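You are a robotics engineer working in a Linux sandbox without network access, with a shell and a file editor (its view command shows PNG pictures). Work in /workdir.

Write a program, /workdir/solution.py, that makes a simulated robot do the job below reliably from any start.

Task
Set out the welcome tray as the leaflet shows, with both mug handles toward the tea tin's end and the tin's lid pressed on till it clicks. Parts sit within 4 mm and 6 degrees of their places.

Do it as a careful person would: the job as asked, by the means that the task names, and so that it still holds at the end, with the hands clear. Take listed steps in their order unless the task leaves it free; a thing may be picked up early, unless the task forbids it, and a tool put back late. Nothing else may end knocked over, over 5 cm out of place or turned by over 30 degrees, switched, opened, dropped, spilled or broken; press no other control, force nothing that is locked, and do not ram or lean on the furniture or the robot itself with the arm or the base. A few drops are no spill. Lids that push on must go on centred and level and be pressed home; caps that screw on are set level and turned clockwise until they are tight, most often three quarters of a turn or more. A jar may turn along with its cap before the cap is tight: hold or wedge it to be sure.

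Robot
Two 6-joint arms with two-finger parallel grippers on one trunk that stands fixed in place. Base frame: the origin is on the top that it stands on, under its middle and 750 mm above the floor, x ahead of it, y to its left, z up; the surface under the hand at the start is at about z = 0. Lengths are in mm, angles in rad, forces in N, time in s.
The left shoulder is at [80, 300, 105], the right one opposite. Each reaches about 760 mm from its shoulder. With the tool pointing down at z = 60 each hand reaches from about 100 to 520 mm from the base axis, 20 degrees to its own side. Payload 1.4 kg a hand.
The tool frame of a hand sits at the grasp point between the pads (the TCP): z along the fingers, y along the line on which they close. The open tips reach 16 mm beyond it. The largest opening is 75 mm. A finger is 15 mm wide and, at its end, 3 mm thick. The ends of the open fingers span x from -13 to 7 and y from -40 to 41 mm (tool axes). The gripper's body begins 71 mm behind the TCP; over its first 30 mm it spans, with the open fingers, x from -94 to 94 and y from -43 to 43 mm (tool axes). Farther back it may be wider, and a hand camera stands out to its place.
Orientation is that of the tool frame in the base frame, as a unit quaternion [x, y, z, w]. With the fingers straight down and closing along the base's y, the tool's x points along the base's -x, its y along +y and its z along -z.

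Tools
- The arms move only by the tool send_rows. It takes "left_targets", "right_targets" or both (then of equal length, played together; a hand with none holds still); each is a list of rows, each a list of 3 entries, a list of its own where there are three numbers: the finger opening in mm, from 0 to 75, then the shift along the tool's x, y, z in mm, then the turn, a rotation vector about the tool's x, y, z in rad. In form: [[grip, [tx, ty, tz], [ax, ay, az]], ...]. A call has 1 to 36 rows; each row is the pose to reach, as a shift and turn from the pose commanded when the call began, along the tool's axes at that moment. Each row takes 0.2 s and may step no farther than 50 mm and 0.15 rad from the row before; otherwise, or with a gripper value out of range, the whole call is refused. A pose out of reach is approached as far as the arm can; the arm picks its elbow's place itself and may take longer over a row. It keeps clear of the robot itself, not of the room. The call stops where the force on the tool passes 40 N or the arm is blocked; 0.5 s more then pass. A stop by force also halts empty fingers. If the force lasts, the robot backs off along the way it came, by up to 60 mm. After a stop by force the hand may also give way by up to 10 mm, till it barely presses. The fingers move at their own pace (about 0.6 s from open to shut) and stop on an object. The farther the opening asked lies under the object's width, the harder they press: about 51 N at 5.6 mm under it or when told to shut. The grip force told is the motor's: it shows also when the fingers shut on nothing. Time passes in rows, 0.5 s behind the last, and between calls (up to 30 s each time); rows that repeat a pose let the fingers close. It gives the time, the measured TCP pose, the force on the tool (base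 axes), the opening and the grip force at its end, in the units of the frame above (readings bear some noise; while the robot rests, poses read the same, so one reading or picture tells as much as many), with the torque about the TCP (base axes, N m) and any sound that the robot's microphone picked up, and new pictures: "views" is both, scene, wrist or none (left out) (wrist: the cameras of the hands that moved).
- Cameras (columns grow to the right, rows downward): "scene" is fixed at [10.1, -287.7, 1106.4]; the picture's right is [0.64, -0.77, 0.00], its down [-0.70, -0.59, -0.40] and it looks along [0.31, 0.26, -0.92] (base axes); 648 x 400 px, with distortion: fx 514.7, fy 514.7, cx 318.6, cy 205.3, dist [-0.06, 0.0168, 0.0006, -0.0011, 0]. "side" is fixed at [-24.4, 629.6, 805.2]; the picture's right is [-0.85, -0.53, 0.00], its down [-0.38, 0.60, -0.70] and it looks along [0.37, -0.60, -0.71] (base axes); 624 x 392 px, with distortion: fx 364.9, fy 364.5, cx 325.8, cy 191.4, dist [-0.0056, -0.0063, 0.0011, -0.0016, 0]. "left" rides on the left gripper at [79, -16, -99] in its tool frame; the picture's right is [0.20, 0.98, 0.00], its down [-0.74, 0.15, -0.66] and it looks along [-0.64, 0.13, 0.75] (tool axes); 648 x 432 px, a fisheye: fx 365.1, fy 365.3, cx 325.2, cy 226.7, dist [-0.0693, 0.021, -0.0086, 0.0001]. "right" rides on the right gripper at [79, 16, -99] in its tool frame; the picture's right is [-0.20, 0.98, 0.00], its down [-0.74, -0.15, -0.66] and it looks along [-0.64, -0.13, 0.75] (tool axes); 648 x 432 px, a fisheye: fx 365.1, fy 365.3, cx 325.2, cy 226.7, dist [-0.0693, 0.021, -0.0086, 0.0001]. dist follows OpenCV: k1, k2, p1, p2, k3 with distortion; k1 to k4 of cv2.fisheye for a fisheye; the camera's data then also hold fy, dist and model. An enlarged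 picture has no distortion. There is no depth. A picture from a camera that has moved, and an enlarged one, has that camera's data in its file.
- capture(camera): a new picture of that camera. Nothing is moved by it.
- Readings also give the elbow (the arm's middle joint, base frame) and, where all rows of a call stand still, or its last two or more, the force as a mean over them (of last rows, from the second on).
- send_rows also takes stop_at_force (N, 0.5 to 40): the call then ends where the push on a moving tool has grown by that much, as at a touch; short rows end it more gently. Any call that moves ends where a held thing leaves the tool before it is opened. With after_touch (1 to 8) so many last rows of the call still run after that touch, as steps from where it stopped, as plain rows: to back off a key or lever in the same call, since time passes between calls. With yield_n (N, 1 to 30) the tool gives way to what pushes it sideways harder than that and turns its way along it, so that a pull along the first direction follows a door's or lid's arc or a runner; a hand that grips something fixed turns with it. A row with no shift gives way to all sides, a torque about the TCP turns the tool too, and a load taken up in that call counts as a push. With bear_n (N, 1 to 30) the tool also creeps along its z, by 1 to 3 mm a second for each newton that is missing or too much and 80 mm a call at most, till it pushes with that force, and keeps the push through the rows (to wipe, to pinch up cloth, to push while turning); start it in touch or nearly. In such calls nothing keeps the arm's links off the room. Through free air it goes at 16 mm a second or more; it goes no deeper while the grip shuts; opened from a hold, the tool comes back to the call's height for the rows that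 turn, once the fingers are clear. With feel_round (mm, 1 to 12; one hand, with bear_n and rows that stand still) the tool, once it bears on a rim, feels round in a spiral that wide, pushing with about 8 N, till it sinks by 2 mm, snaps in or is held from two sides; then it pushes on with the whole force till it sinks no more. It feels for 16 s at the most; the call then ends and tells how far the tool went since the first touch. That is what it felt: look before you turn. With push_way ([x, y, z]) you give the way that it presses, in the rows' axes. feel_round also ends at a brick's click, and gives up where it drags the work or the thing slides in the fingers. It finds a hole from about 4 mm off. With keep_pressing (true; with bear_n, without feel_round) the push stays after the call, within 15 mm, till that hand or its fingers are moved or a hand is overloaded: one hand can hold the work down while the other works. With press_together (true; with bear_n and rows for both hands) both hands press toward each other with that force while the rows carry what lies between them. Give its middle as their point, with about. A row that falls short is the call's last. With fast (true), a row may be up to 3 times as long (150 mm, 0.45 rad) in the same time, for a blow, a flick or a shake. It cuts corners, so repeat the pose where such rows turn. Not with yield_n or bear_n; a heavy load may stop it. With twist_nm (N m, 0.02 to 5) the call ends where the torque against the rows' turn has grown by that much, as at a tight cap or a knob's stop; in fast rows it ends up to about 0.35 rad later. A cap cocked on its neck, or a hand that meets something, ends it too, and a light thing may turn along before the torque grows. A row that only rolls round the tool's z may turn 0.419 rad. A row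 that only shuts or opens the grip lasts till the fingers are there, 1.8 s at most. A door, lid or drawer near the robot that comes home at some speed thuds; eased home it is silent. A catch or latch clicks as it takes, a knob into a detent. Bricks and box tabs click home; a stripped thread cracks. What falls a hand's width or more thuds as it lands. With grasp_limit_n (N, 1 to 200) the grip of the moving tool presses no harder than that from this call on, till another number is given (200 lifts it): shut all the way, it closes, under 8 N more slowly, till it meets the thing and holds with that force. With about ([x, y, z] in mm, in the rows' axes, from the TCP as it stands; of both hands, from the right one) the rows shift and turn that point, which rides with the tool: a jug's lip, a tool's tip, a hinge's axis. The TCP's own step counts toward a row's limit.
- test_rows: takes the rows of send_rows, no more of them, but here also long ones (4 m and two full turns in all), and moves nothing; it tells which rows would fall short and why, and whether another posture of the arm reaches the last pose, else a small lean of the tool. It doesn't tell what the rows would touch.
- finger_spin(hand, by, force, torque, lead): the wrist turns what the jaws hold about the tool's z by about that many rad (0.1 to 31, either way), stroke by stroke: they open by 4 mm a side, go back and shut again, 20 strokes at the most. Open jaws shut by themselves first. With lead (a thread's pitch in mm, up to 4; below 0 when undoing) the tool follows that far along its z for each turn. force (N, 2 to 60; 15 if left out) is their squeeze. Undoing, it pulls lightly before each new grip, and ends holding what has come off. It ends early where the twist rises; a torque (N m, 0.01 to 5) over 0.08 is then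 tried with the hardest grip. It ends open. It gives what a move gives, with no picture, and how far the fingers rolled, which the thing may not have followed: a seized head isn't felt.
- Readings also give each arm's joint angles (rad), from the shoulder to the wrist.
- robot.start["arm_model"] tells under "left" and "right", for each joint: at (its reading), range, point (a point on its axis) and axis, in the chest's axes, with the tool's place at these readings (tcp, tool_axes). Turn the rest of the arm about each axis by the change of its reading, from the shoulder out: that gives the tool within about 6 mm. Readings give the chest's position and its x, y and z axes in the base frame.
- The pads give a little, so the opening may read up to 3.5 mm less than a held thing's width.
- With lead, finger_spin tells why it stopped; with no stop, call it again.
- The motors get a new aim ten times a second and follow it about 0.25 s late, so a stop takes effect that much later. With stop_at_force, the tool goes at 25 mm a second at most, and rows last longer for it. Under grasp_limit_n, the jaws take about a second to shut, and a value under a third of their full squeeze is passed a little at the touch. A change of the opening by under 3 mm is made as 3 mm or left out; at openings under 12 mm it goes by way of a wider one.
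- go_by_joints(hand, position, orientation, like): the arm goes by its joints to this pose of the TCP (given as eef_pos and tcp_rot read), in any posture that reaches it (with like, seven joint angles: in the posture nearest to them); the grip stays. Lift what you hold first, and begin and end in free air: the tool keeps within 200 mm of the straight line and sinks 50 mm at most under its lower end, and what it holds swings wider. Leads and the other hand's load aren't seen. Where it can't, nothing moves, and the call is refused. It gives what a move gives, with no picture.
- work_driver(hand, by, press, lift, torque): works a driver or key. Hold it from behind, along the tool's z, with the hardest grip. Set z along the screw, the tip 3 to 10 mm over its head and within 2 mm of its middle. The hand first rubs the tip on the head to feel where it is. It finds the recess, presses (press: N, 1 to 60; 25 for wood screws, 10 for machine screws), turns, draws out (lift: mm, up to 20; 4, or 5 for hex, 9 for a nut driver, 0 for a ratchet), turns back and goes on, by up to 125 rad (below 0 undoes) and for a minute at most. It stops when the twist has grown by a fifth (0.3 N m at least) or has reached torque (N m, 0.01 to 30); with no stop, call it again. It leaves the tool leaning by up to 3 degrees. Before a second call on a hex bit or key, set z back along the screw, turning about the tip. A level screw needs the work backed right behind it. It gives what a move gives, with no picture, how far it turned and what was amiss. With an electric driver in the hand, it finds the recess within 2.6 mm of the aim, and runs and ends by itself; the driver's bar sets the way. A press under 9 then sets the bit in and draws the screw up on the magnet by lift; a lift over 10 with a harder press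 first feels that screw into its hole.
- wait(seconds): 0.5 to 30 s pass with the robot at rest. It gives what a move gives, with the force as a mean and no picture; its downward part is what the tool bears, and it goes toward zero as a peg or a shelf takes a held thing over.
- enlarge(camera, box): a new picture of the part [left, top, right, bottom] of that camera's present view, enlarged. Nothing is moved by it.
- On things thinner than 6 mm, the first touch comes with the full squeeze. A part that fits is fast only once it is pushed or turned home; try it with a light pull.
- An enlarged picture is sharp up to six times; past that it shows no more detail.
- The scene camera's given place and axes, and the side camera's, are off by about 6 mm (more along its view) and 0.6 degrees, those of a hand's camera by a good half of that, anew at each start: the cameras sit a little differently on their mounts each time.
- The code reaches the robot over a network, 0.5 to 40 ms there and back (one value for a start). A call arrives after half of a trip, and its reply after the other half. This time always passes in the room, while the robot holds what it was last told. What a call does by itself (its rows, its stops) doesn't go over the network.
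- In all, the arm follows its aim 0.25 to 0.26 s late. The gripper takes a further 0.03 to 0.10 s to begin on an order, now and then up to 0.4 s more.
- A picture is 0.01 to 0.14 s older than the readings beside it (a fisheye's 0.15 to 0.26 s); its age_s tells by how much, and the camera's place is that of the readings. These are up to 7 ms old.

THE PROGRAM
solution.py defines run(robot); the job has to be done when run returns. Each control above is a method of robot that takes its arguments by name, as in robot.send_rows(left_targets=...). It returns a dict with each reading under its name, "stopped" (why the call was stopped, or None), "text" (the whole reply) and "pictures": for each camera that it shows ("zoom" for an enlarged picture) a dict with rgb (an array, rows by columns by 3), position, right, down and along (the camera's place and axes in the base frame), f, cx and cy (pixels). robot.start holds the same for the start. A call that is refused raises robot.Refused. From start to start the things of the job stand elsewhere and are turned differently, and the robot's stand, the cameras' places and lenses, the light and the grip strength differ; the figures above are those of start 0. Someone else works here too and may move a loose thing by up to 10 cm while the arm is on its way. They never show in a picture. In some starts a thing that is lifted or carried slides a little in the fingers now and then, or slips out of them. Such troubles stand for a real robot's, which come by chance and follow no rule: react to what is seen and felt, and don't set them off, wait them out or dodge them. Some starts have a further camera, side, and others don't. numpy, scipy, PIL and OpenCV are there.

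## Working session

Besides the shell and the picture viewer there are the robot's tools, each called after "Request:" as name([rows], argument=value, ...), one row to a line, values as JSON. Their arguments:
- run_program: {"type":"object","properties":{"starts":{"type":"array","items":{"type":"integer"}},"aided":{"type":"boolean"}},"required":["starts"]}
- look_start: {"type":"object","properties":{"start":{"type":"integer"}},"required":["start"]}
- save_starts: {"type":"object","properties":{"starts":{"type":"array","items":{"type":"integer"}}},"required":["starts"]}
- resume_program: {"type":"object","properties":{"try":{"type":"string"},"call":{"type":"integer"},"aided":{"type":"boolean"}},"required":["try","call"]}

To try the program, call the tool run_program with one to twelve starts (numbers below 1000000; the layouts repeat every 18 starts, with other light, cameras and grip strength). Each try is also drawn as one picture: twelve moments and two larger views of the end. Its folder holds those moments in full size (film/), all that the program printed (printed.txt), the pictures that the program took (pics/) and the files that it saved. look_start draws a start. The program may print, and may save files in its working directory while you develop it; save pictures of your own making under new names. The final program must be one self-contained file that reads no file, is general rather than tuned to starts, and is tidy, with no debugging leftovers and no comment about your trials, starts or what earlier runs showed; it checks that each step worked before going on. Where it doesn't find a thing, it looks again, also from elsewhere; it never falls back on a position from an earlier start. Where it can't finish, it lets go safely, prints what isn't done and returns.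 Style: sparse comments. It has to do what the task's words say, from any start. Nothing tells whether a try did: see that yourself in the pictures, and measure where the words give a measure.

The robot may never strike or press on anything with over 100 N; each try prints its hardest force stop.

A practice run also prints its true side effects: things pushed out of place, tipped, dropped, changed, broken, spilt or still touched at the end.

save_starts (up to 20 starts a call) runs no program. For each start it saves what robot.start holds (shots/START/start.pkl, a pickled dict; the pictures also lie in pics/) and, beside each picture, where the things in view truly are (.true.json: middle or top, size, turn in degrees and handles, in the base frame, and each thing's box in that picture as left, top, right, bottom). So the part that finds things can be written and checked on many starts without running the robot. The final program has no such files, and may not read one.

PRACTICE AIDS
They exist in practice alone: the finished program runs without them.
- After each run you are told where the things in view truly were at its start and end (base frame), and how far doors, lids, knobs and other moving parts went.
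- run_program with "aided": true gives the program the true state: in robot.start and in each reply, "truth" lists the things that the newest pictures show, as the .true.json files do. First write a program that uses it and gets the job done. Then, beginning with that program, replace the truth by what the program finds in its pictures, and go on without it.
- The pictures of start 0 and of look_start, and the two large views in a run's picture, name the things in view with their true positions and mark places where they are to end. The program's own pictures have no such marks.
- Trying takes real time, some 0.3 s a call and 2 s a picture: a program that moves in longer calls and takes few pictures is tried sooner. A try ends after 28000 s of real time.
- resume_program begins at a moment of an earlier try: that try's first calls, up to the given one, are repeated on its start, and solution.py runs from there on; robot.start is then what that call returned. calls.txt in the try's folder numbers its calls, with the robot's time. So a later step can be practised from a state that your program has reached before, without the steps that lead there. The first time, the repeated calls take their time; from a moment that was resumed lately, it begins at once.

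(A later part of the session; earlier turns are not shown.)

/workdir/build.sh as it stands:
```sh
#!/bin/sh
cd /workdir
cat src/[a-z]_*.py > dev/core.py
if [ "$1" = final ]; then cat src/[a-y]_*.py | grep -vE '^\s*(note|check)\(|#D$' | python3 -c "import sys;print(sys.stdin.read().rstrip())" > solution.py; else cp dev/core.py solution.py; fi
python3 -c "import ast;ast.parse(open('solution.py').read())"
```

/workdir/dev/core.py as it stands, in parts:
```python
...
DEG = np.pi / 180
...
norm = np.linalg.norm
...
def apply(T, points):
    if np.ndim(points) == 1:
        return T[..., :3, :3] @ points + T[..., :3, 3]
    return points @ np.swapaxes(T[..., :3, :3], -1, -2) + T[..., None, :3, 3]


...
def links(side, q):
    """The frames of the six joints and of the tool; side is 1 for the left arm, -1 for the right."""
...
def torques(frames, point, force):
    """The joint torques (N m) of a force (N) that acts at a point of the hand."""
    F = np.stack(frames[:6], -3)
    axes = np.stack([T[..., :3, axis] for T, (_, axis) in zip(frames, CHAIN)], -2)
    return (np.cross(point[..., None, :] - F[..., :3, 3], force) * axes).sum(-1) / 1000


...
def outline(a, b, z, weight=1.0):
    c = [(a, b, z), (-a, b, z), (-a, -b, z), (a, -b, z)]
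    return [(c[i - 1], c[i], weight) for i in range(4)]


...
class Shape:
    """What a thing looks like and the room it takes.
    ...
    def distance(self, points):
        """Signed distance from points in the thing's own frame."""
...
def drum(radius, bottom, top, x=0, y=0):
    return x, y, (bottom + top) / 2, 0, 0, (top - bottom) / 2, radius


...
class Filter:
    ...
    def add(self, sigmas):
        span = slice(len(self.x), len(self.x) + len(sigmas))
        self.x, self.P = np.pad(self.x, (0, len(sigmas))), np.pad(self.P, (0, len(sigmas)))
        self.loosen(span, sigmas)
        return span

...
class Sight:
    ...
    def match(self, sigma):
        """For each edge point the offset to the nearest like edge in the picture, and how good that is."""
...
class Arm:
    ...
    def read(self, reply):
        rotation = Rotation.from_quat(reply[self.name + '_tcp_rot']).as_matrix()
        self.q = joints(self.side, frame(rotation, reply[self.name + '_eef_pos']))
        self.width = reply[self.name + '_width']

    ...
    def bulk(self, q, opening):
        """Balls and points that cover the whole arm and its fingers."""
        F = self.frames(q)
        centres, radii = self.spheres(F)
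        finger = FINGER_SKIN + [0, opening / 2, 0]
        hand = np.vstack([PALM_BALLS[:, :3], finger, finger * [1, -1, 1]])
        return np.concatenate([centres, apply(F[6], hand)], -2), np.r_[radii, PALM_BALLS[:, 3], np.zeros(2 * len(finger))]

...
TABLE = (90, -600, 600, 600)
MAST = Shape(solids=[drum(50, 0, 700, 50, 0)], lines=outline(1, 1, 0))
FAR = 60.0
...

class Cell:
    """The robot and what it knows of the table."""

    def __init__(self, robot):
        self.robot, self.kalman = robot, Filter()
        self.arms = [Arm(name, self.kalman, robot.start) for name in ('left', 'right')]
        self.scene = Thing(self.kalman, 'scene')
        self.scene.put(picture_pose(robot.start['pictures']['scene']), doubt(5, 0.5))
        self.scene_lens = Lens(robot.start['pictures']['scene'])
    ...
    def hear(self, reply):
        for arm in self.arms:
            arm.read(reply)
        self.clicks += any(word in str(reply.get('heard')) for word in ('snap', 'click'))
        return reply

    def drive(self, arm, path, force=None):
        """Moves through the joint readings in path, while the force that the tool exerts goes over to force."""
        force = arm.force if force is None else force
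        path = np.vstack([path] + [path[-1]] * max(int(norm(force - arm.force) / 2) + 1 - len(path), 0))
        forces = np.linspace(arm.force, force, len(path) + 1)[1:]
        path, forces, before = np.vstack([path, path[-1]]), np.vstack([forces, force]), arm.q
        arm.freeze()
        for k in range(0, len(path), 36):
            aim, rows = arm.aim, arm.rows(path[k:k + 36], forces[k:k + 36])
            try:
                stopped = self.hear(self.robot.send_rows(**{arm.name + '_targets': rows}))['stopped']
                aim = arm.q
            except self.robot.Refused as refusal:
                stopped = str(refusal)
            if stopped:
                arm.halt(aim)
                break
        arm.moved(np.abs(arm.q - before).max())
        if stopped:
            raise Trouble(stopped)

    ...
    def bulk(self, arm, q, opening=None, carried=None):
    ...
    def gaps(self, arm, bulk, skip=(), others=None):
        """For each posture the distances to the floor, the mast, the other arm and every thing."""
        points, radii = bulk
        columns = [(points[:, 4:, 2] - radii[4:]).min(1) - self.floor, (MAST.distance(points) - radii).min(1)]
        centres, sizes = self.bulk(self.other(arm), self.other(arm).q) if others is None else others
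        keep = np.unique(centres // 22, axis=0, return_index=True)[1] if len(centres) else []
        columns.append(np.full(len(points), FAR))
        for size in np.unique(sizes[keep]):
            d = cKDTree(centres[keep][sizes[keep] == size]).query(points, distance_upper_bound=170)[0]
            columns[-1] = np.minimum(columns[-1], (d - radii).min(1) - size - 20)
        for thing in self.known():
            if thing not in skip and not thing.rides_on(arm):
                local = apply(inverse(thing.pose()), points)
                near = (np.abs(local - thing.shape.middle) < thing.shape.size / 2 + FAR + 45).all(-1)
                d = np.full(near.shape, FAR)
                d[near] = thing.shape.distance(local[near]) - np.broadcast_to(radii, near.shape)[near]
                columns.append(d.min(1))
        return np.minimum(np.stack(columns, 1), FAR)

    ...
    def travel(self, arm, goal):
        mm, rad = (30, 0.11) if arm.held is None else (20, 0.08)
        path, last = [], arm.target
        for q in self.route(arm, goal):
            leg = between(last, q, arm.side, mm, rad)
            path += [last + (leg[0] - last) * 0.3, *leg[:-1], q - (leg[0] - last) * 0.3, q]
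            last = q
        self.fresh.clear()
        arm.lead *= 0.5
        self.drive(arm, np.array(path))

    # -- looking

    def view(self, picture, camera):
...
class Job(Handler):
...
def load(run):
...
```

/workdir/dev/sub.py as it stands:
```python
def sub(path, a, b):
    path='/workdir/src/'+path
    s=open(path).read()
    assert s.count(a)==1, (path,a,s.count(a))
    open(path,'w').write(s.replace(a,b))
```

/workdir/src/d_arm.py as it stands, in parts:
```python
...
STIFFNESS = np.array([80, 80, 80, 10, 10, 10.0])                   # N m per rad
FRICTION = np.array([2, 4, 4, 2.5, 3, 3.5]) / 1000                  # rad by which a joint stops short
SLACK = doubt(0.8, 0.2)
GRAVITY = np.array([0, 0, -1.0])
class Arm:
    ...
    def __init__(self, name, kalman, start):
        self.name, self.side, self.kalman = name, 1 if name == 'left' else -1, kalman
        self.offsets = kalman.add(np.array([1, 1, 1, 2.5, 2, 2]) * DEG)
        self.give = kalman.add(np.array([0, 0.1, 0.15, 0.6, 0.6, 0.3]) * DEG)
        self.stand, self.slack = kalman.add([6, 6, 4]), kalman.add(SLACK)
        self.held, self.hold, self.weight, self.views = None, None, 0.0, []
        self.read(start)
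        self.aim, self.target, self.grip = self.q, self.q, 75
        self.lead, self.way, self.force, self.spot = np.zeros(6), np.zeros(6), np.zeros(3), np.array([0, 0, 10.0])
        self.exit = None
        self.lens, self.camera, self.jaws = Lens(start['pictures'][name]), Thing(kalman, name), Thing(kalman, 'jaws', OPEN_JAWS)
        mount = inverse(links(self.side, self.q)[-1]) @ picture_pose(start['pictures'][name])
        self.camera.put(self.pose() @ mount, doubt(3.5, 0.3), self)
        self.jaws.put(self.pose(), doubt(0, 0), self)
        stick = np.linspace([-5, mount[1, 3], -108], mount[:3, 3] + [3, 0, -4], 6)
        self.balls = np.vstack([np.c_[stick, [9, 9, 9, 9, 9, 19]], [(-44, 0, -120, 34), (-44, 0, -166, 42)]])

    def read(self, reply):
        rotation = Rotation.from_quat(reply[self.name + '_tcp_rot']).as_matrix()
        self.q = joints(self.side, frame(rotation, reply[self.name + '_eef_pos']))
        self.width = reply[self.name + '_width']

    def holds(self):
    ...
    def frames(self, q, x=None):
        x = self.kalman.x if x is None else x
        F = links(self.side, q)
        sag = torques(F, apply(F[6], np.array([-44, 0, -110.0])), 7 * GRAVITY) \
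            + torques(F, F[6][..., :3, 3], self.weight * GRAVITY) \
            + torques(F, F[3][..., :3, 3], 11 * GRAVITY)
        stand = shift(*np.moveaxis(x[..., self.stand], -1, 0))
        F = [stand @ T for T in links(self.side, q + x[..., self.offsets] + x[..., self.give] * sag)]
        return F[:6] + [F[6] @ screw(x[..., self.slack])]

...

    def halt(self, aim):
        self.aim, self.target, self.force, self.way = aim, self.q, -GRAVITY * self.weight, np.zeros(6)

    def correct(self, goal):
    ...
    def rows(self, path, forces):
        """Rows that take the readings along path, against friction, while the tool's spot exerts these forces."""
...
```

```bash
cd /workdir && python3 - <<'E'
import sys,glob,re;sys.path.insert(0,'dev')
from core import *
start,L,ST=load('015_start13')
print(L[59][2]['text'][:1100]); print({k:v for k,v in L[59][2].items() if k not in('text','pictures','truth')})
for f in sorted(glob.glob('runs/01[345]*/log.pkl')):
    start,L,ST=load(f.split('/')[1])
    for i,l in enumerate(L):
        for line in l[2]['text'].split('\n'):
            if line and not re.match(r'(time_s|left_|right_|chest|heard|truth|picture)',line) and l[0] in('send_rows','wait'): print(f,i,line[:250])
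E
```

```text
time_s: 138.0
left_eef_pos: [142.5, 213.9, 122.4]
left_tcp_rot: [0.265, 0.901, -0.097, 0.329]
left_contact_force: [1.6, 0.4, -1.6]
left_wrist_torque: [-0.08, -0.03, -0.06]
left_width: 75.1
left_grip_force: 0.0
left_joint angles: [1.148, -1.108, 0.0, 2.443, 1.192, 1.929, 0.461]
left_elbow: [-29.0, 496.9, 222.8]
left hand out of reach, approached as far as the arm can: row 15 (row 15: the arm would meet the robot's body; short by 10.0 mm and 0.035 rad)
right_eef_pos: [400.0, -171.3, 195.5]
right_tcp_rot: [-0.103, 0.949, 0.04, 0.294]
right_contact_force: [-1.0, -1.0, -3.6]
right_wrist_torque: [0.0, 0.05, 0.02]
right_width: 26.4
right_grip_force: 56.4
right_joint angles: [0.38, -0.012, 0.0, 1.625, 0.93, 1.648, 0.141]
right_elbow: [76.0, -294.0, 369.1]
left joints allow a turn about the tool's z of: [0.0, -0.524]
chest position: [-0.1, 0.1, 105.1]
chest axes: [[1.0, 0.0, 0.0], [0.0, 1.0, 0.0], [0.0, 0.0, 1.0]]
{'stopped': None, 'time_s': 138.0, 'left_eef_pos': [142.5, 213.9, 122.4], 'left_tcp_rot': [0.265, 0.901, -0.097, 0.329], 'left_contact_force': [1.6, 0.4, -1.6], 'left_wrist_torque': [-0.08, -0.03, -0.06], 'left_width': 75.1, 'left_grip_force': 0.0, 'left_joint angles': [1.148, -1.108, 0.0, 2.443, 1.192, 1.929, 0.461], 'left_elbow': [-29.0, 496.9, 222.8], 'left hand out of reach, approached as far as the arm can': "row 15 (row 15: the arm would meet the robot's body; short by 10.0 mm and 0.035 rad)", 'right_eef_pos': [400.0, -171.3, 195.5], 'right_tcp_rot': [-0.103, 0.949, 0.04, 0.294], 'right_contact_force': [-1.0, -1.0, -3.6], 'right_wrist_torque': [0.0, 0.05, 0.02], 'right_width': 26.4, 'right_grip_force': 56.4, 'right_joint angles': [0.38, -0.012, 0.0, 1.625, 0.93, 1.648, 0.141], 'right_elbow': [76.0, -294.0, 369.1], "left joints allow a turn about the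 tool's z of": [0.0, -0.524], 'chest position': [-0.1, 0.1, 105.1], 'chest axes': [[1.0, 0.0, 0.0], [0.0, 1.0, 0.0], [0.0, 0.0, 1.0]]}
runs/013_start0/log.pkl 0 left joints allow a turn about the tool's z of: [2.094, -2.094]
runs/013_start0/log.pkl 1 right joints allow a turn about the tool's z of: [2.967, -1.396]
runs/013_start0/log.pkl 2 left joints allow a turn about the tool's z of: [2.094, -2.618]
runs/013_start0/log.pkl 3 right joints allow a turn about the tool's z of: [2.618, -2.094]
runs/013_start0/log.pkl 5 left joints allow a turn about the tool's z of: [2.269, -2.094]
runs/013_start0/log.pkl 8 left joints allow a turn about the tool's z of: [3.142, -0.873]
runs/013_start0/log.pkl 11 left joints allow a turn about the tool's z of: [0.524, -3.84]
runs/013_start0/log.pkl 15 left joints allow a turn about the tool's z of: [0.349, -4.014]
runs/013_start0/log.pkl 18 left joints allow a turn about the tool's z of: [0.873, -0.349]
runs/013_start0/log.pkl 21 left joints allow a turn about the tool's z of: [3.665, -0.524]
runs/013_start0/log.pkl 24 left joints allow a turn about the tool's z of: [2.094, -2.618]
runs/013_start0/log.pkl 25 right joints allow a turn about the tool's z of: [1.222, -2.967]
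runs/013_start0/log.pkl 28 right joints allow a turn about the tool's z of: [1.92, -2.443]
runs/013_start0/log.pkl 31 right joints allow a turn about the tool's z of: [3.665, -0.524]
runs/013_start0/log.pkl 35 right joints allow a turn about the tool's z of: [3.84, -0.349]
runs/013_start0/log.pkl 38 right joints allow a turn about the tool's z of: [0.873, -3.665]
runs/013_start0/log.pkl 41 right joints allow a turn about the tool's z of: [0.524, -3.84]
runs/013_start0/log.pkl 44 right joints allow a turn about the tool's z of: [2.618, -2.094]
runs/013_start0/log.pkl 45 left joints allow a turn about the tool's z of: [0.524, -3.84]
runs/013_start0/log.pkl 48 left joints allow a turn about the tool's z of: [3.665, -0.524]
runs/013_start0/log.pkl 51 left joints allow a turn about the tool's z of: [2.269, -2.269]
runs/013_start0/log.pkl 54 left joints allow a turn about the tool's z of: [2.094, -2.618]
runs/013_start0/log.pkl 55 right joints allow a turn about the tool's z of: [0.873, -3.316]
runs/013_start0/log.pkl 58 right joints allow a turn about the tool's z of: [4.014, -0.349]
runs/013_start0/log.pkl 61 right joints allow a turn about the tool's z of: [2.094, -2.443]
runs/013_start0/log.pkl 64 right joints allow a turn about the tool's z of: [2.618, -2.094]
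runs/013_start0/log.pkl 65 right joints allow a turn about the tool's z of: [2.094, -2.094]
runs/013_start0/log.pkl 66 right joints allow a turn about the tool's z of: [2.094, -2.094]
runs/013_start0/log.pkl 69 right joints allow a turn about the tool's z of: [2.094, -2.094]
runs/013_start0/log.pkl 70 right joints allow a turn about the tool's z of: [2.094, -2.094]
runs/013_start0/log.pkl 71 right joints allow a turn about the tool's z of: [2.094, -2.094]
runs/013_start0/log.pkl 72 right joints allow a turn about the tool's z of: [2.094, -2.094]
runs/013_start0/log.pkl 73 right joints allow a turn about the tool's z of: [2.094, -2.094]
runs/013_start0/log.pkl 76 right joints allow a turn about the tool's z of: [2.094, -2.094]
runs/013_start0/log.pkl 77 right joints allow a turn about the tool's z of: [2.094, -2.094]
runs/013_start0/log.pkl 80 right joints allow a turn about the tool's z of: [2.094, -2.094]
runs/013_start0/log.pkl 81 right joints allow a turn about the tool's z of: [2.094, -2.094]
runs/013_start0/log.pkl 82 right joints allow a turn about the tool's z of: [2.094, -2.094]
runs/013_start0/log.pkl 83 right joints allow a turn about the tool's z of: [2.094, -2.094]
runs/013_start0/log.pkl 84 left joints allow a turn about the tool's z of: [2.094, -2.269]
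runs/013_start0/log.pkl 88 right joints allow a turn about the tool's z of: [1.92, -2.094]
runs/013_start0/log.pkl 89 right joints allow a turn about the tool's z of: [1.92, -2.094]
runs/013_start0/log.pkl 90 right joints allow a turn about the tool's z of: [1.92, -2.094]
runs/013_start0/log.pkl 94 right joints allow a turn about the tool's z of: [1.92, -2.094]
runs/013_start0/log.pkl 95 right joints allow a turn about the tool's z of: [1.92, -2.094]
runs/013_start0/log.pkl 99 right joints allow a turn about the tool's z of: [1.92, -2.094]
runs/013_start0/log.pkl 100 right joints allow a turn about the tool's z of: [1.92, -2.094]
runs/013_start0/log.pkl 101 right joints allow a turn about the tool's z of: [1.92, -2.094]
runs/013_start0/log.pkl 102 right joints allow a turn about the tool's z of: [1.92, -2.094]
runs/013_start0/log.pkl 103 right joints allow a turn about the tool's z of: [1.92, -2.094]
runs/013_start0/log.pkl 107 right joints allow a turn about the tool's z of: [1.92, -2.094]
runs/013_start0/log.pkl 108 right joints allow a turn about the tool's z of: [1.92, -2.094]
runs/013_start0/log.pkl 109 right joints allow a turn about the tool's z of: [1.92, -2.094]
runs/013_start0/log.pkl 113 right joints allow a turn about the tool's z of: [1.396, -2.793]
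runs/013_start0/log.pkl 114 right joints allow a turn about the tool's z of: [1.396, -2.793]
runs/013_start0/log.pkl 117 right joints allow a turn about the tool's z of: [1.222, -2.793]
runs/013_start0/log.pkl 120 right joints allow a turn about the tool's z of: [1.222, -2.967]
runs/013_start0/log.pkl 121 right joints allow a turn about the tool's z of: [1.222, -2.967]
runs/013_start0/log.pkl 122 right joints allow a turn about the tool's z of: [1.222, -2.967]
runs/013_start0/log.pkl 125 right joints allow a turn about the tool's z of: [1.222, -2.967]
runs/013_start0/log.pkl 126 right joints allow a turn about the tool's z of: [1.222, -2.967]
runs/013_start0/log.pkl 127 right joints allow a turn about the tool's z of: [1.222, -2.967]
runs/013_start0/log.pkl 128 right joints allow a turn about the tool's z of: [1.222, -2.967]
runs/013_start0/log.pkl 129 right joints allow a turn about the tool's z of: [1.222, -2.967]
runs/013_start0/log.pkl 130 left joints allow a turn about the tool's z of: [2.269, -1.92]
runs/013_start0/log.pkl 134 right joints allow a turn about the tool's z of: [1.92, -2.094]
runs/013_start0/log.pkl 135 right joints allow a turn about the tool's z of: [2.094, -2.094]
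runs/013_start0/log.pkl 136 right joints allow a turn about the tool's z of: [2.094, -2.094]
runs/013_start0/log.pkl 140 right joints allow a turn about the tool's z of: [2.094, -2.094]
runs/013_start0/log.pkl 144 right joints allow a turn about the tool's z of: [2.094, -2.094]
runs/013_start0/log.pkl 145 right joints allow a turn about the tool's z of: [2.094, -2.094]
runs/013_start0/log.pkl 146 right joints allow a turn about the tool's z of: [2.094, -2.094]
runs/013_start0/log.pkl 150 right joints allow a turn about the tool's z of: [2.094, -2.094]
runs/013_start0/log.pkl 151 right joints allow a turn about the tool's z of: [2.094, -2.094]
runs/013_start0/log.pkl 152 right joints allow a turn about the tool's z of: [2.094, -2.094]
runs/013_start0/log.pkl 153 right joints allow a turn about the tool's z of: [2.094, -2.094]
runs/013_start0/log.pkl 154 right joints allow a turn about the tool's z of: [2.094, -2.094]
runs/013_start0/log.pkl 158 right joints allow a turn about the tool's z of: [2.094, -2.094]
runs/013_start0/log.pkl 159 right joints allow a turn about the tool's z of: [2.094, -2.094]
runs/013_start0/log.pkl 160 right joints allow a turn about the tool's z of: [2.094, -2.094]
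runs/013_start0/log.pkl 164 right joints allow a turn about the tool's z of: [2.094, -2.094]
runs/013_start0/log.pkl 165 right joints allow a turn about the tool's z of: [2.094, -2.094]
runs/013_start0/log.pkl 168 right joints allow a turn about the tool's z of: [2.094, -2.094]
runs/013_start0/log.pkl 169 right joints allow a turn about the tool's z of: [2.094, -2.094]
runs/013_start0/log.pkl 170 right joints allow a turn about the tool's z of: [2.094, -2.094]
runs/013_start0/log.pkl 173 right joints allow a turn about the tool's z of: [2.094, -2.094]
runs/013_start0/log.pkl 174 right joints allow a turn about the tool's z of: [2.094, -2.094]
runs/013_start0/log.pkl 175 right joints allow a turn about the tool's z of: [2.094, -2.094]
runs/013_start0/log.pkl 178 right joints allow a turn about the tool's z of: [2.094, -2.094]
runs/013_start0/log.pkl 179 right joints allow a turn about the tool's z of: [2.094, -2.094]
runs/013_start0/log.pkl 180 right joints allow a turn about the tool's z of: [2.094, -2.094]
runs/013_start0/log.pkl 181 left joints allow a turn about the tool's z of: [2.094, -2.269]
runs/013_start0/log.pkl 185 right joints allow a turn about the tool's z of: [2.269, -2.094]
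runs/013_start0/log.pkl 186 right joints allow a turn about the tool's z of: [2.269, -2.094]
runs/013_start0/log.pkl 190 right joints allow a turn about the tool's z of: [2.269, -2.094]
runs/013_start0/log.pkl 194 right joints allow a turn about the tool's z of: [2.269, -2.094]
runs/013_start0/log.pkl 195 right joints allow a turn about the tool's z of: [2.269, -2.094]
runs/013_start0/log.pkl 196 right joints allow a turn about the tool's z of: [2.269, -2.094]
runs/013_start0/log.pkl 200 right joints allow a turn about the tool's z of: [2.269, -2.094]
runs/013_start0/log.pkl 201 right joints allow a turn about the tool's z of: [2.269, -2.094]
runs/013_start0/log.pkl 202 right joints allow a turn about the tool's z of: [2.269, -1.92]
runs/013_start0/log.pkl 206 right joints allow a turn about the tool's z of: [2.269, -2.094]
runs/013_start0/log.pkl 207 right joints allow a turn about the tool's z of: [2.269, -2.094]
runs/013_start0/log.pkl 210 right joints allow a turn about the tool's z of: [2.269, -2.094]
runs/013_start0/log.pkl 213 right joints allow a turn about the tool's z of: [2.269, -2.094]
runs/013_start0/log.pkl 216 right joints allow a turn about the tool's z of: [2.269, -2.094]
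runs/013_start0/log.pkl 217 right joints allow a turn about the tool's z of: [2.269, -2.094]
runs/013_start0/log.pkl 218 right joints allow a turn about the tool's z of: [2.269, -2.094]
runs/013_start0/log.pkl 219 left joints allow a turn about the tool's z of: [2.443, -1.92]
runs/013_start0/log.pkl 223 right joints allow a turn about the tool's z of: [2.269, -1.92]
runs/013_start0/log.pkl 227 right joints allow a turn about the tool's z of: [2.269, -1.92]
runs/013_start0/log.pkl 228 right joints allow a turn about the tool's z of: [2.269, -1.92]
runs/013_start0/log.pkl 229 right joints allow a turn about the tool's z of: [2.269, -1.92]
runs/013_start0/log.pkl 230 right joints allow a turn about the tool's z of: [2.269, -1.92]
runs/013_start0/log.pkl 234 right joints allow a turn about the tool's z of: [2.269, -1.92]
runs/013_start0/log.pkl 235 right joints allow a turn about the tool's z of: [2.269, -1.92]
runs/013_start0/log.pkl 236 right joints allow a turn about the tool's z of: [2.269, -1.92]
runs/013_start0/log.pkl 237 right joints allow a turn about the tool's z of: [2.269, -1.92]
runs/013_start0/log.pkl 238 right joints allow a turn about the tool's z of: [2.269, -1.92]
runs/013_start0/log.pkl 242 right joints allow a turn about the tool's z of: [2.269, -1.92]
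runs/013_start0/log.pkl 243 right joints allow a turn about the tool's z of: [2.269, -1.92]
runs/013_start0/log.pkl 244 right joints allow a turn about the tool's z of: [2.269, -1.92]
runs/013_start0/log.pkl 248 right joints allow a turn about the tool's z of: [2.269, -1.92]
runs/013_start0/log.pkl 249 right joints allow a turn about the tool's z of: [2.269, -1.92]
runs/013_start0/log.pkl 250 right joints allow a turn about the tool's z of: [2.269, -1.92]
runs/013_start0/log.pkl 251 right joints allow a turn about the tool's z of: [2.269, -1.92]
runs/013_start0/log.pkl 252 right joints allow a turn about the tool's z of: [2.269, -1.92]
runs/013_start0/log.pkl 253 right joints allow a turn about the tool's z of: [2.269, -1.92]
runs/013_start0/log.pkl 254 right joints allow a turn about the tool's z of: [2.269, -2.094]
runs/013_start0/log.pkl 255 right joints allow a turn about the tool's z of: [2.269, -2.094]
runs/013_start0/log.pkl 256 right joints allow a turn about the tool's z of: [2.269, -1.92]
runs/013_start0/log.pkl 257 right joints allow a turn about the tool's z of: [2.269, -1.92]
runs/013_start0/log.pkl 258 left joints allow a turn about the tool's z of: [1.571, -2.793]
runs/013_start0/log.pkl 259 left joints allow a turn about the tool's z of: [1.571, -2.793]
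runs/013_start0/log.pkl 262 left joints allow a turn about the tool's z of: [1.571, -2.793]
runs/013_start0/log.pkl 265 left joints allow a turn about the tool's z of: [1.571, -2.793]
runs/013_start0/log.pkl 266 left joints allow a turn about the tool's z of: [1.571, -2.793]
runs/013_start0/log.pkl 269 left joints allow a turn about the tool's z of: [1.571, -2.793]
runs/013_start0/log.pkl 270 left joints allow a turn about the tool's z of: [1.571, -2.793]
runs/013_start0/log.pkl 271 left joints allow a turn about the tool's z of: [1.571, -2.793]
runs/013_start0/log.pkl 272 left joints allow a turn about the tool's z of: [1.571, -2.618]
runs/013_start0/log.pkl 273 right joints allow a turn about the tool's z of: [1.222, -3.316]
< truncated lines 165-3131 >
..._start5/log.pkl 383 left joints allow a turn about the tool's z of: [2.269, -1.92]
runs/015_start5/log.pkl 387 left joints allow a turn about the tool's z of: [2.269, -1.92]
runs/015_start5/log.pkl 388 left joints allow a turn about the tool's z of: [2.269, -1.92]
runs/015_start5/log.pkl 392 left joints allow a turn about the tool's z of: [2.269, -1.92]
runs/015_start5/log.pkl 393 left joints allow a turn about the tool's z of: [2.269, -1.92]
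runs/015_start5/log.pkl 394 left joints allow a turn about the tool's z of: [2.269, -1.92]
runs/015_start5/log.pkl 398 left joints allow a turn about the tool's z of: [2.094, -2.094]
runs/015_start5/log.pkl 399 left joints allow a turn about the tool's z of: [2.094, -2.094]
runs/015_start5/log.pkl 403 left joints allow a turn about the tool's z of: [1.92, -2.094]
runs/015_start5/log.pkl 404 left joints allow a turn about the tool's z of: [1.92, -2.094]
runs/015_start5/log.pkl 407 left joints allow a turn about the tool's z of: [1.92, -2.094]
runs/015_start5/log.pkl 408 left joints allow a turn about the tool's z of: [1.92, -2.094]
runs/015_start5/log.pkl 411 left joints allow a turn about the tool's z of: [1.92, -2.094]
runs/015_start5/log.pkl 412 left joints allow a turn about the tool's z of: [1.92, -2.094]
runs/015_start5/log.pkl 413 left joints allow a turn about the tool's z of: [1.92, -2.094]
runs/015_start5/log.pkl 414 right joints allow a turn about the tool's z of: [1.92, -2.443]
runs/015_start5/log.pkl 419 left joints allow a turn about the tool's z of: [2.269, -1.92]
runs/015_start5/log.pkl 423 left joints allow a turn about the tool's z of: [2.269, -1.92]
runs/015_start5/log.pkl 424 left joints allow a turn about the tool's z of: [2.269, -1.92]
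runs/015_start5/log.pkl 428 left joints allow a turn about the tool's z of: [2.269, -1.92]
runs/015_start5/log.pkl 429 left joints allow a turn about the tool's z of: [2.269, -1.92]
runs/015_start5/log.pkl 430 left joints allow a turn about the tool's z of: [1.571, -1.92]
runs/015_start5/log.pkl 431 left joints allow a turn about the tool's z of: [1.396, -1.92]
runs/015_start5/log.pkl 435 left joints allow a turn about the tool's z of: [2.269, -1.92]
runs/015_start5/log.pkl 436 left joints allow a turn about the tool's z of: [2.269, -1.92]
runs/015_start5/log.pkl 437 left joints allow a turn about the tool's z of: [2.269, -1.92]
runs/015_start5/log.pkl 441 left joints allow a turn about the tool's z of: [2.094, -2.618]
runs/015_start5/log.pkl 442 right joints allow a turn about the tool's z of: [2.094, -2.269]
runs/015_start5/log.pkl 443 right joints allow a turn about the tool's z of: [2.094, -2.269]
runs/015_start5/log.pkl 447 right joints allow a turn about the tool's z of: [2.094, -2.269]
runs/015_start5/log.pkl 450 right joints allow a turn about the tool's z of: [2.094, -2.269]
runs/015_start5/log.pkl 451 right joints allow a turn about the tool's z of: [2.094, -2.269]
runs/015_start5/log.pkl 454 right joints allow a turn about the tool's z of: [2.094, -2.269]
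runs/015_start5/log.pkl 455 right joints allow a turn about the tool's z of: [2.094, -2.269]
runs/015_start5/log.pkl 456 right joints allow a turn about the tool's z of: [2.094, -2.269]
runs/015_start5/log.pkl 457 left joints allow a turn about the tool's z of: [3.665, -1.047]
runs/015_start5/log.pkl 462 right joints allow a turn about the tool's z of: [2.269, -1.92]
runs/015_start5/log.pkl 463 right joints allow a turn about the tool's z of: [1.92, -2.094]
runs/015_start5/log.pkl 467 right joints allow a turn about the tool's z of: [1.92, -2.094]
runs/015_start5/log.pkl 468 right joints allow a turn about the tool's z of: [1.92, -2.094]
runs/015_start5/log.pkl 472 right joints allow a turn about the tool's z of: [1.92, -2.094]
runs/015_start5/log.pkl 473 right joints allow a turn about the tool's z of: [1.92, -2.094]
runs/015_start5/log.pkl 474 right joints allow a turn about the tool's z of: [1.92, -2.094]
runs/015_start5/log.pkl 475 right joints allow a turn about the tool's z of: [1.92, -2.094]
runs/015_start5/log.pkl 479 right joints allow a turn about the tool's z of: [1.92, -2.094]
runs/015_start5/log.pkl 480 right joints allow a turn about the tool's z of: [1.92, -2.094]
runs/015_start5/log.pkl 481 right joints allow a turn about the tool's z of: [1.92, -2.094]
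runs/015_start5/log.pkl 485 right joints allow a turn about the tool's z of: [2.618, -2.094]
runs/015_start5/log.pkl 486 left joints allow a turn about the tool's z of: [2.094, -2.269]
runs/015_start5/log.pkl 489 left joints allow a turn about the tool's z of: [2.094, -2.618]
runs/015_start5/log.pkl 490 right joints allow a turn about the tool's z of: [1.745, -2.443]
runs/015_start5/log.pkl 493 left joints allow a turn about the tool's z of: [2.094, -2.618]
runs/015_start5/log.pkl 494 right joints allow a turn about the tool's z of: [2.618, -2.094]
runs/015_start9/log.pkl 0 left joints allow a turn about the tool's z of: [1.396, -2.967]
runs/015_start9/log.pkl 1 right joints allow a turn about the tool's z of: [2.094, -2.094]
runs/015_start9/log.pkl 2 left joints allow a turn about the tool's z of: [2.094, -2.618]
runs/015_start9/log.pkl 3 right joints allow a turn about the tool's z of: [2.618, -2.094]
runs/015_start9/log.pkl 5 left joints allow a turn about the tool's z of: [3.142, -1.222]
runs/015_start9/log.pkl 8 left joints allow a turn about the tool's z of: [2.793, -1.396]
runs/015_start9/log.pkl 11 left joints allow a turn about the tool's z of: [0.349, -3.84]
runs/015_start9/log.pkl 15 left joints allow a turn about the tool's z of: [0.524, -3.84]
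runs/015_start9/log.pkl 18 left joints allow a turn about the tool's z of: [3.491, -0.873]
runs/015_start9/log.pkl 21 left joints allow a turn about the tool's z of: [3.491, -0.698]
runs/015_start9/log.pkl 24 left joints allow a turn about the tool's z of: [2.094, -2.618]
runs/015_start9/log.pkl 25 right joints allow a turn about the tool's z of: [2.094, -2.269]
runs/015_start9/log.pkl 28 right joints allow a turn about the tool's z of: [1.571, -2.793]
runs/015_start9/log.pkl 31 right joints allow a turn about the tool's z of: [0.349, -0.349]
runs/015_start9/log.pkl 35 right joints allow a turn about the tool's z of: [1.396, -2.967]
runs/015_start9/log.pkl 38 right joints allow a turn about the tool's z of: [3.84, -0.524]
runs/015_start9/log.pkl 41 right joints allow a turn about the tool's z of: [0.524, -3.665]
runs/015_start9/log.pkl 44 right joints allow a turn about the tool's z of: [2.618, -2.094]
runs/015_start9/log.pkl 45 right joints allow a turn about the tool's z of: [2.094, -2.094]
runs/015_start9/log.pkl 46 right joints allow a turn about the tool's z of: [2.094, -2.094]
runs/015_start9/log.pkl 50 right joints allow a turn about the tool's z of: [2.094, -2.094]
runs/015_start9/log.pkl 53 right joints allow a turn about the tool's z of: [2.094, -2.094]
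runs/015_start9/log.pkl 54 right joints allow a turn about the tool's z of: [2.094, -2.094]
runs/015_start9/log.pkl 57 right joints allow a turn about the tool's z of: [2.094, -2.094]
runs/015_start9/log.pkl 58 right joints allow a turn about the tool's z of: [2.094, -2.094]
runs/015_start9/log.pkl 59 right joints allow a turn about the tool's z of: [2.094, -2.094]
runs/015_start9/log.pkl 60 left joints allow a turn about the tool's z of: [2.269, -2.269]
runs/015_start9/log.pkl 65 right joints allow a turn about the tool's z of: [1.92, -2.094]
runs/015_start9/log.pkl 66 right joints allow a turn about the tool's z of: [1.92, -2.094]
runs/015_start9/log.pkl 70 right joints allow a turn about the tool's z of: [1.92, -2.094]
runs/015_start9/log.pkl 74 right joints allow a turn about the tool's z of: [1.92, -2.094]
runs/015_start9/log.pkl 75 right joints allow a turn about the tool's z of: [1.92, -2.094]
runs/015_start9/log.pkl 76 right joints allow a turn about the tool's z of: [1.92, -2.094]
runs/015_start9/log.pkl 77 right joints allow a turn about the tool's z of: [1.92, -2.094]
runs/015_start9/log.pkl 78 right joints allow a turn about the tool's z of: [1.92, -2.094]
runs/015_start9/log.pkl 79 right joints allow a turn about the tool's z of: [1.92, -2.094]
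runs/015_start9/log.pkl 83 right joints allow a turn about the tool's z of: [1.92, -2.094]
runs/015_start9/log.pkl 84 right joints allow a turn about the tool's z of: [1.92, -2.094]
runs/015_start9/log.pkl 85 right joints allow a turn about the tool's z of: [1.92, -2.094]
runs/015_start9/log.pkl 89 right joints allow a turn about the tool's z of: [2.094, -2.094]
runs/015_start9/log.pkl 90 right joints allow a turn about the tool's z of: [2.094, -2.094]
runs/015_start9/log.pkl 94 right joints allow a turn about the tool's z of: [2.094, -2.094]
runs/015_start9/log.pkl 95 right joints allow a turn about the tool's z of: [2.094, -2.094]
runs/015_start9/log.pkl 98 right joints allow a turn about the tool's z of: [2.094, -2.094]
runs/015_start9/log.pkl 101 right joints allow a turn about the tool's z of: [2.094, -2.094]
runs/015_start9/log.pkl 102 right joints allow a turn about the tool's z of: [2.094, -2.094]
runs/015_start9/log.pkl 103 right joints allow a turn about the tool's z of: [2.094, -2.094]
runs/015_start9/log.pkl 104 right joints allow a turn about the tool's z of: [2.094, -2.094]
runs/015_start9/log.pkl 109 right joints allow a turn about the tool's z of: [2.094, -1.92]
runs/015_start9/log.pkl 113 right joints allow a turn about the tool's z of: [2.094, -2.094]
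runs/015_start9/log.pkl 114 right joints allow a turn about the tool's z of: [2.094, -2.094]
runs/015_start9/log.pkl 115 right joints allow a turn about the tool's z of: [2.094, -2.094]
runs/015_start9/log.pkl 119 right joints allow a turn about the tool's z of: [2.094, -2.094]
runs/015_start9/log.pkl 120 right joints allow a turn about the tool's z of: [2.094, -2.094]
runs/015_start9/log.pkl 121 right joints allow a turn about the tool's z of: [2.094, -2.094]
runs/015_start9/log.pkl 122 right joints allow a turn about the tool's z of: [2.094, -2.094]
runs/015_start9/log.pkl 126 right joints allow a turn about the tool's z of: [2.094, -1.92]
runs/015_start9/log.pkl 127 right joints allow a turn about the tool's z of: [2.094, -1.92]
runs/015_start9/log.pkl 128 right joints allow a turn about the tool's z of: [2.094, -1.92]
runs/015_start9/log.pkl 132 right joints allow a turn about the tool's z of: [2.269, -2.094]
runs/015_start9/log.pkl 133 right joints allow a turn about the tool's z of: [2.269, -2.094]
runs/015_start9/log.pkl 137 right joints allow a turn about the tool's z of: [2.269, -2.094]
runs/015_start9/log.pkl 138 right joints allow a turn about the tool's z of: [2.269, -2.094]
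runs/015_start9/log.pkl 141 right joints allow a turn about the tool's z of: [2.269, -2.094]
runs/015_start9/log.pkl 144 right joints allow a turn about the tool's z of: [2.269, -2.094]
runs/015_start9/log.pkl 145 right joints allow a turn about the tool's z of: [2.269, -2.094]
runs/015_start9/log.pkl 146 right joints allow a turn about the tool's z of: [2.094, -2.094]
runs/015_start9/log.pkl 147 left joints allow a turn about the tool's z of: [2.094, -2.094]
runs/015_start9/log.pkl 152 right joints allow a turn about the tool's z of: [2.094, -2.094]
runs/015_start9/log.pkl 156 right joints allow a turn about the tool's z of: [2.094, -2.094]
runs/015_start9/log.pkl 157 right joints allow a turn about the tool's z of: [2.094, -2.094]
runs/015_start9/log.pkl 161 right joints allow a turn about the tool's z of: [2.094, -2.094]
runs/015_start9/log.pkl 162 right joints allow a turn about the tool's z of: [2.094, -2.094]
runs/015_start9/log.pkl 163 right joints allow a turn about the tool's z of: [2.094, -2.094]
runs/015_start9/log.pkl 167 right joints allow a turn about the tool's z of: [2.094, -2.094]
runs/015_start9/log.pkl 168 right joints allow a turn about the tool's z of: [2.094, -2.094]
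runs/015_start9/log.pkl 169 right joints allow a turn about the tool's z of: [2.094, -2.094]
runs/015_start9/log.pkl 173 right joints allow a turn about the tool's z of: [3.84, -0.524]
runs/015_start9/log.pkl 174 right joints allow a turn about the tool's z of: [3.84, -0.524]
runs/015_start9/log.pkl 178 right joints allow a turn about the tool's z of: [3.84, -0.524]
runs/015_start9/log.pkl 181 right joints allow a turn about the tool's z of: [3.84, -0.524]
runs/015_start9/log.pkl 184 right joints allow a turn about the tool's z of: [3.84, -0.524]
runs/015_start9/log.pkl 185 right joints allow a turn about the tool's z of: [3.84, -0.524]
runs/015_start9/log.pkl 186 right joints allow a turn about the tool's z of: [3.84, -0.524]
runs/015_start9/log.pkl 187 left joints allow a turn about the tool's z of: [2.793, -1.396]
runs/015_start9/log.pkl 192 right joints allow a turn about the tool's z of: [2.094, -2.094]
runs/015_start9/log.pkl 196 right joints allow a turn about the tool's z of: [2.094, -2.094]
runs/015_start9/log.pkl 197 right joints allow a turn about the tool's z of: [2.094, -2.094]
runs/015_start9/log.pkl 201 right joints allow a turn about the tool's z of: [2.094, -2.094]
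runs/015_start9/log.pkl 202 right joints allow a turn about the tool's z of: [2.094, -2.094]
runs/015_start9/log.pkl 203 right joints allow a turn about the tool's z of: [2.094, -2.094]
runs/015_start9/log.pkl 204 right joints allow a turn about the tool's z of: [2.094, -2.094]
runs/015_start9/log.pkl 205 right joints allow a turn about the tool's z of: [2.094, -2.094]
runs/015_start9/log.pkl 206 right joints allow a turn about the tool's z of: [2.094, -2.094]
runs/015_start9/log.pkl 210 right joints allow a turn about the tool's z of: [2.094, -2.094]
runs/015_start9/log.pkl 211 right joints allow a turn about the tool's z of: [2.094, -2.094]
runs/015_start9/log.pkl 212 right joints allow a turn about the tool's z of: [2.094, -2.094]
runs/015_start9/log.pkl 216 right joints allow a turn about the tool's z of: [2.094, -2.094]
runs/015_start9/log.pkl 217 right joints allow a turn about the tool's z of: [2.094, -2.094]
runs/015_start9/log.pkl 218 right joints allow a turn about the tool's z of: [2.094, -2.094]
runs/015_start9/log.pkl 219 right joints allow a turn about the tool's z of: [2.094, -2.094]
runs/015_start9/log.pkl 220 right joints allow a turn about the tool's z of: [2.094, -2.094]
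runs/015_start9/log.pkl 221 right joints allow a turn about the tool's z of: [2.094, -2.094]
runs/015_start9/log.pkl 222 right joints allow a turn about the tool's z of: [2.094, -2.094]
runs/015_start9/log.pkl 223 right joints allow a turn about the tool's z of: [2.094, -2.094]
runs/015_start9/log.pkl 224 right joints allow a turn about the tool's z of: [2.094, -2.094]
runs/015_start9/log.pkl 225 right joints allow a turn about the tool's z of: [2.094, -2.094]
runs/015_start9/log.pkl 226 left joints allow a turn about the tool's z of: [1.396, -2.967]
runs/015_start9/log.pkl 227 left joints allow a turn about the tool's z of: [1.396, -2.967]
runs/015_start9/log.pkl 231 left joints allow a turn about the tool's z of: [1.92, -2.269]
```

```bash
cd /workdir && cat > dev/t27.py <<'E'
import sys,glob,re;sys.path.insert(0,'dev')
from core import *
class R: pass
def selfgap(arm,q):
    p,r=arm.bulk(q,75)
    own=np.vstack([p[:5],[(60,300*arm.side,z) for z in (0,50)]]);ro=np.r_[r[:5],45,45]
    d=norm(p[13:,None]-own,axis=-1)-r[13:,None]-ro
    k=np.unravel_index(d.argmin(),d.shape);return round(d.min()),int(k[0]),int(k[1])
for f in sorted(glob.glob('runs/01[345]*/log.pkl')):
    start,L,ST=load(f.split('/')[1]);r=R();r.start=start;j=Job(r);low=[]
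    for i,l in enumerate(L):
        if l[0]!='send_rows': continue
        arm=j.arms['right_targets' in l[1]];arm.read(l[2]);low.append((*selfgap(arm,arm.q),i))
        for k,v in l[2].items():
            if not re.match(r'(time_s|left_|right_|chest|heard|truth|picture|stopped|text|\w+ joints allow)',k): print('  ',i,k[:30],str(v)[:90],low[-1])
    print(f[5:-8],sorted(low)[:2])
E
python3 dev/t27.py 2>&1 | head -40
```

```text
013_start0 [(16, 66, 0, 496), (52, 5, 0, 483)]
013_start1 [(33, 5, 0, 79), (36, 5, 0, 258)]
013_start4 [(42, 5, 0, 102), (50, 5, 1, 137)]
013_start6 [(39, 5, 0, 172), (40, 5, 0, 168)]
013_start8 [(12, 5, 0, 166), (14, 5, 0, 170)]
013_start9 [(33, 5, 0, 62), (33, 5, 0, 237)]
014_start12 [(18, 5, 0, 240), (33, 5, 2, 457)]
014_start16 [(23, 108, 0, 241), (49, 5, 1, 235)]
   59 left hand out of reach, approa row 15 (row 15: the arm would meet the robot's body; short by 10.0 mm and 0.035 rad) (-1, 5, 0, 59)
015_start13 [(-1, 5, 0, 59), (9, 5, 0, 458)]
015_start14 [(38, 5, 1, 270), (41, 5, 0, 219)]
015_start15 [(11, 5, 0, 286), (25, 5, 0, 243)]
   191 right hand out of reach, appro row 19 (row 19: the arm would meet the robot's body; short by 2.0 mm and 0.105 rad) (4, 5, 0, 191)
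   196 right hand out of reach, appro row 7 (row 7: joint 4 at its end (1 is at the shoulder); short by 14.0 mm and 0.035 rad) (28, 5, 2, 196)
015_start17 [(4, 5, 0, 191), (4, 5, 0, 192)]
   258 left hand out of reach, approa row 2 (row 2: the arm would meet the robot's body; short by 8.0 mm and 0.035 rad) (50, 5, 0, 258)
   259 left hand out of reach, approa row 1 (row 1: the arm would meet the robot's body; short by 10.0 mm and 0.035 rad) (51, 5, 0, 259)
   260 left hand out of reach, approa row 1 (row 1: the arm would meet the robot's body; short by 9.0 mm and 0.035 rad) (51, 5, 0, 260)
   261 left hand out of reach, approa row 1 (row 1: the arm would meet the robot's body; short by 10.0 mm and 0.035 rad) (51, 5, 0, 261)
   262 left hand out of reach, approa row 1 (row 1: the arm would meet the robot's body; short by 9.0 mm and 0.035 rad) (51, 5, 0, 262)
   263 left hand out of reach, approa row 1 (row 1: the arm would meet the robot's body; short by 9.0 mm and 0.035 rad) (51, 5, 0, 263)
   264 left hand out of reach, approa row 1 (row 1: the arm would meet the robot's body; short by 9.0 mm and 0.035 rad) (51, 5, 0, 264)
015_start2 [(-1, 5, 1, 98), (16, 5, 0, 209)]
015_start3 [(13, 5, 0, 408), (13, 5, 0, 409)]
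015_start5 [(16, 5, 0, 239), (25, 5, 0, 180)]
015_start9 [(42, 5, 0, 60), (72, 5, 1, 226)]
```

```bash
cd /workdir && python3 - <<'E'
import sys;sys.path.insert(0,'dev')
from sub import sub
# arm model
sub('d_arm.py','''FRICTION = np.array([2, 4, 4, 2.5, 3, 3.5]) / 1000                  # rad by which a joint stops short
''','''FRICTION = np.array([4, 4, 4, 2.5, 3, 3.5]) / 1000                  # rad by which a joint stops short
GIVE = np.array([0, 0.1, 0.05, 0.3, 1.1, 0]) * DEG                  # sag per N m that the readings don't show
BACKLASH = 0.002                                                    # rad, in the first joint
''')
sub('d_arm.py','''        self.offsets = kalman.add(np.array([1, 1, 1, 2.5, 2, 2]) * DEG)
        self.give = kalman.add(np.array([0, 0.1, 0.15, 0.6, 0.6, 0.3]) * DEG)
''','''        self.offsets = kalman.add(np.array([1, 0.9, 0.9, 3, 1.8, 2.8]) * DEG)
        self.give = kalman.add(np.array([0, 0.06, 0.12, 0.35, 0.6, 0.3]) * DEG)
''')
sub('d_arm.py','''        self.held, self.hold, self.weight, self.views = None, None, 0.0, []
''','''        self.held, self.hold, self.weight, self.views, self.base = None, None, 0.0, [], 0.0
''')
sub('d_arm.py','''        self.width = reply[self.name + '_width']
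''','''        self.q[0] = self.base = np.clip(self.base, self.q[0] - BACKLASH, self.q[0] + BACKLASH)
        self.width = reply[self.name + '_width']
''')
sub('d_arm.py','x[..., self.give] * sag','(GIVE + x[..., self.give]) * sag')
sub('d_arm.py','''    def halt(self, aim):
        self.aim, self.target, self.force, self.way = aim, self.q, -GRAVITY * self.weight, np.zeros(6)
''','''    def strain(self, q, force):
        """How far the motors' aim must lead the joints for the tool's spot to exert a force."""
        F = links(self.side, q)
        return torques(F, apply(F[6], self.spot), force) / STIFFNESS

    def halt(self, force):
        """After a move that was cut short, the motors' aim follows from the readings and the load."""
        self.aim, self.target, self.force = self.q + self.strain(self.q, force), self.q, force
        self.lead, self.way = np.zeros(6), np.zeros(6)
''')
sub('d_arm.py','''            F = links(self.side, q)
            self.aim = q + self.lead + FRICTION * self.way + torques(F, apply(F[6], self.spot), force) / STIFFNESS
''','''            self.base = q[0] if abs(q[0] - path[-1][0]) > 0.01 else self.base
            self.aim = q + self.lead + FRICTION * self.way + self.strain(q, force)
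''')
sub('e_cell.py','''            aim, rows = arm.aim, arm.rows(path[k:k + 36], forces[k:k + 36])
            try:
                stopped = self.hear(self.robot.send_rows(**{arm.name + '_targets': rows}))['stopped']
                aim = arm.q
            except self.robot.Refused as refusal:
                stopped = str(refusal)
            if stopped:
                arm.halt(aim)
                break
''','''            load, rows = arm.force, arm.rows(path[k:k + 36], forces[k:k + 36])
            try:
                reply = self.hear(self.robot.send_rows(**{arm.name + '_targets': rows}))
                stopped = reply['stopped'] or 'out of reach' in reply['text'] and f'the {arm.name} arm falls short'
                load = -GRAVITY * arm.weight if reply['stopped'] else load
            except self.robot.Refused as refusal:
                stopped = str(refusal)
            if stopped:
                arm.halt(load)
                break
''')
sub('e_cell.py','''MAST = Shape(solids=[drum(50, 0, 700, 50, 0)], lines=outline(1, 1, 0))''',
'''TRUNK = Shape(solids=[drum(50, 0, 700, 50, 0), drum(66, 0, 125, 60, 300), drum(66, 0, 125, 60, -300)],
              lines=outline(1, 1, 0))''')
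sub('e_cell.py','''        """For each posture the distances to the floor, the mast, the other arm and every thing."""
        points, radii = bulk
        columns = [(points[:, 4:, 2] - radii[4:]).min(1) - self.floor, (MAST.distance(points) - radii).min(1)]
''','''        """For each posture the distances to the floor, the robot's body, the other arm and every thing."""
        points, radii = bulk
        columns = [(points[:, 4:, 2] - radii[4:]).min(1) - self.floor, body_gap(points, radii)]
''')
sub('e_cell.py','''class Cell:''','''def body_gap(points, radii):
    """How far an arm's bulk is from the trunk, and its hand from its own upper arm."""
    folded = norm(points[:, 13:, None] - points[:, None, 1:4], axis=-1).min(2) - radii[13:] - 35
    return np.minimum((TRUNK.distance(points[:, 3:]) - radii[3:]).min(1), folded.min(1))


class Cell:''')
sub('f_plan.py','MAST.distance','TRUNK.distance')
sub('e_cell.py','''        self.drive(arm, np.array(path))
''','''        self.drive(arm, np.array(path))
        if np.abs(arm.q - arm.target).max() > 0.025:
            arm.halt(arm.force)
''')
E
./build.sh; cat > dev/t27.py <<'E'
import sys,glob,re;sys.path.insert(0,'dev')
from core import *
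class R: pass
for f in sorted(glob.glob('runs/01[345]*/log.pkl')):
    start,L,ST=load(f.split('/')[1]);r=R();r.start=start;j=Job(r);low=[]
    for i,l in enumerate(L):
        if l[0]!='send_rows': continue
        arm=j.arms['right_targets' in l[1]];arm.read(l[2]);low.append((round(body_gap(*arm.bulk(arm.q[None],arm.width))[0]),i))
        if 'would meet' in l[2]['text'] and i<259: print('  ',low[-1])
    print(f[5:-8],sorted(low)[:3])
E
python3 dev/t27.py 2>&1 | head -40
```

```text
013_start0 [(18, 181), (27, 219), (33, 8)]
013_start1 [(13, 258), (26, 79), (41, 50)]
013_start4 [(31, 24), (35, 102), (38, 8)]
013_start6 [(21, 181), (31, 270), (33, 168)]
013_start8 [(6, 166), (8, 163), (9, 162)]
013_start9 [(25, 62), (31, 5), (33, 237)]
014_start12 [(7, 457), (13, 240), (28, 177)]
014_start16 [(23, 241), (33, 286), (39, 8)]
   (4, 59)
015_start13 [(4, 59), (4, 458), (5, 455)]
015_start14 [(31, 270), (33, 280), (34, 220)]
015_start15 [(21, 329), (22, 286), (28, 243)]
   (-1, 191)
015_start17 [(-1, 191), (-1, 192), (34, 58)]
   (47, 258)
015_start2 [(-5, 98), (11, 209), (12, 223)]
015_start3 [(7, 138), (7, 141), (8, 142)]
015_start5 [(20, 180), (20, 239), (21, 175)]
015_start9 [(30, 5), (40, 60), (40, 187)]
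```

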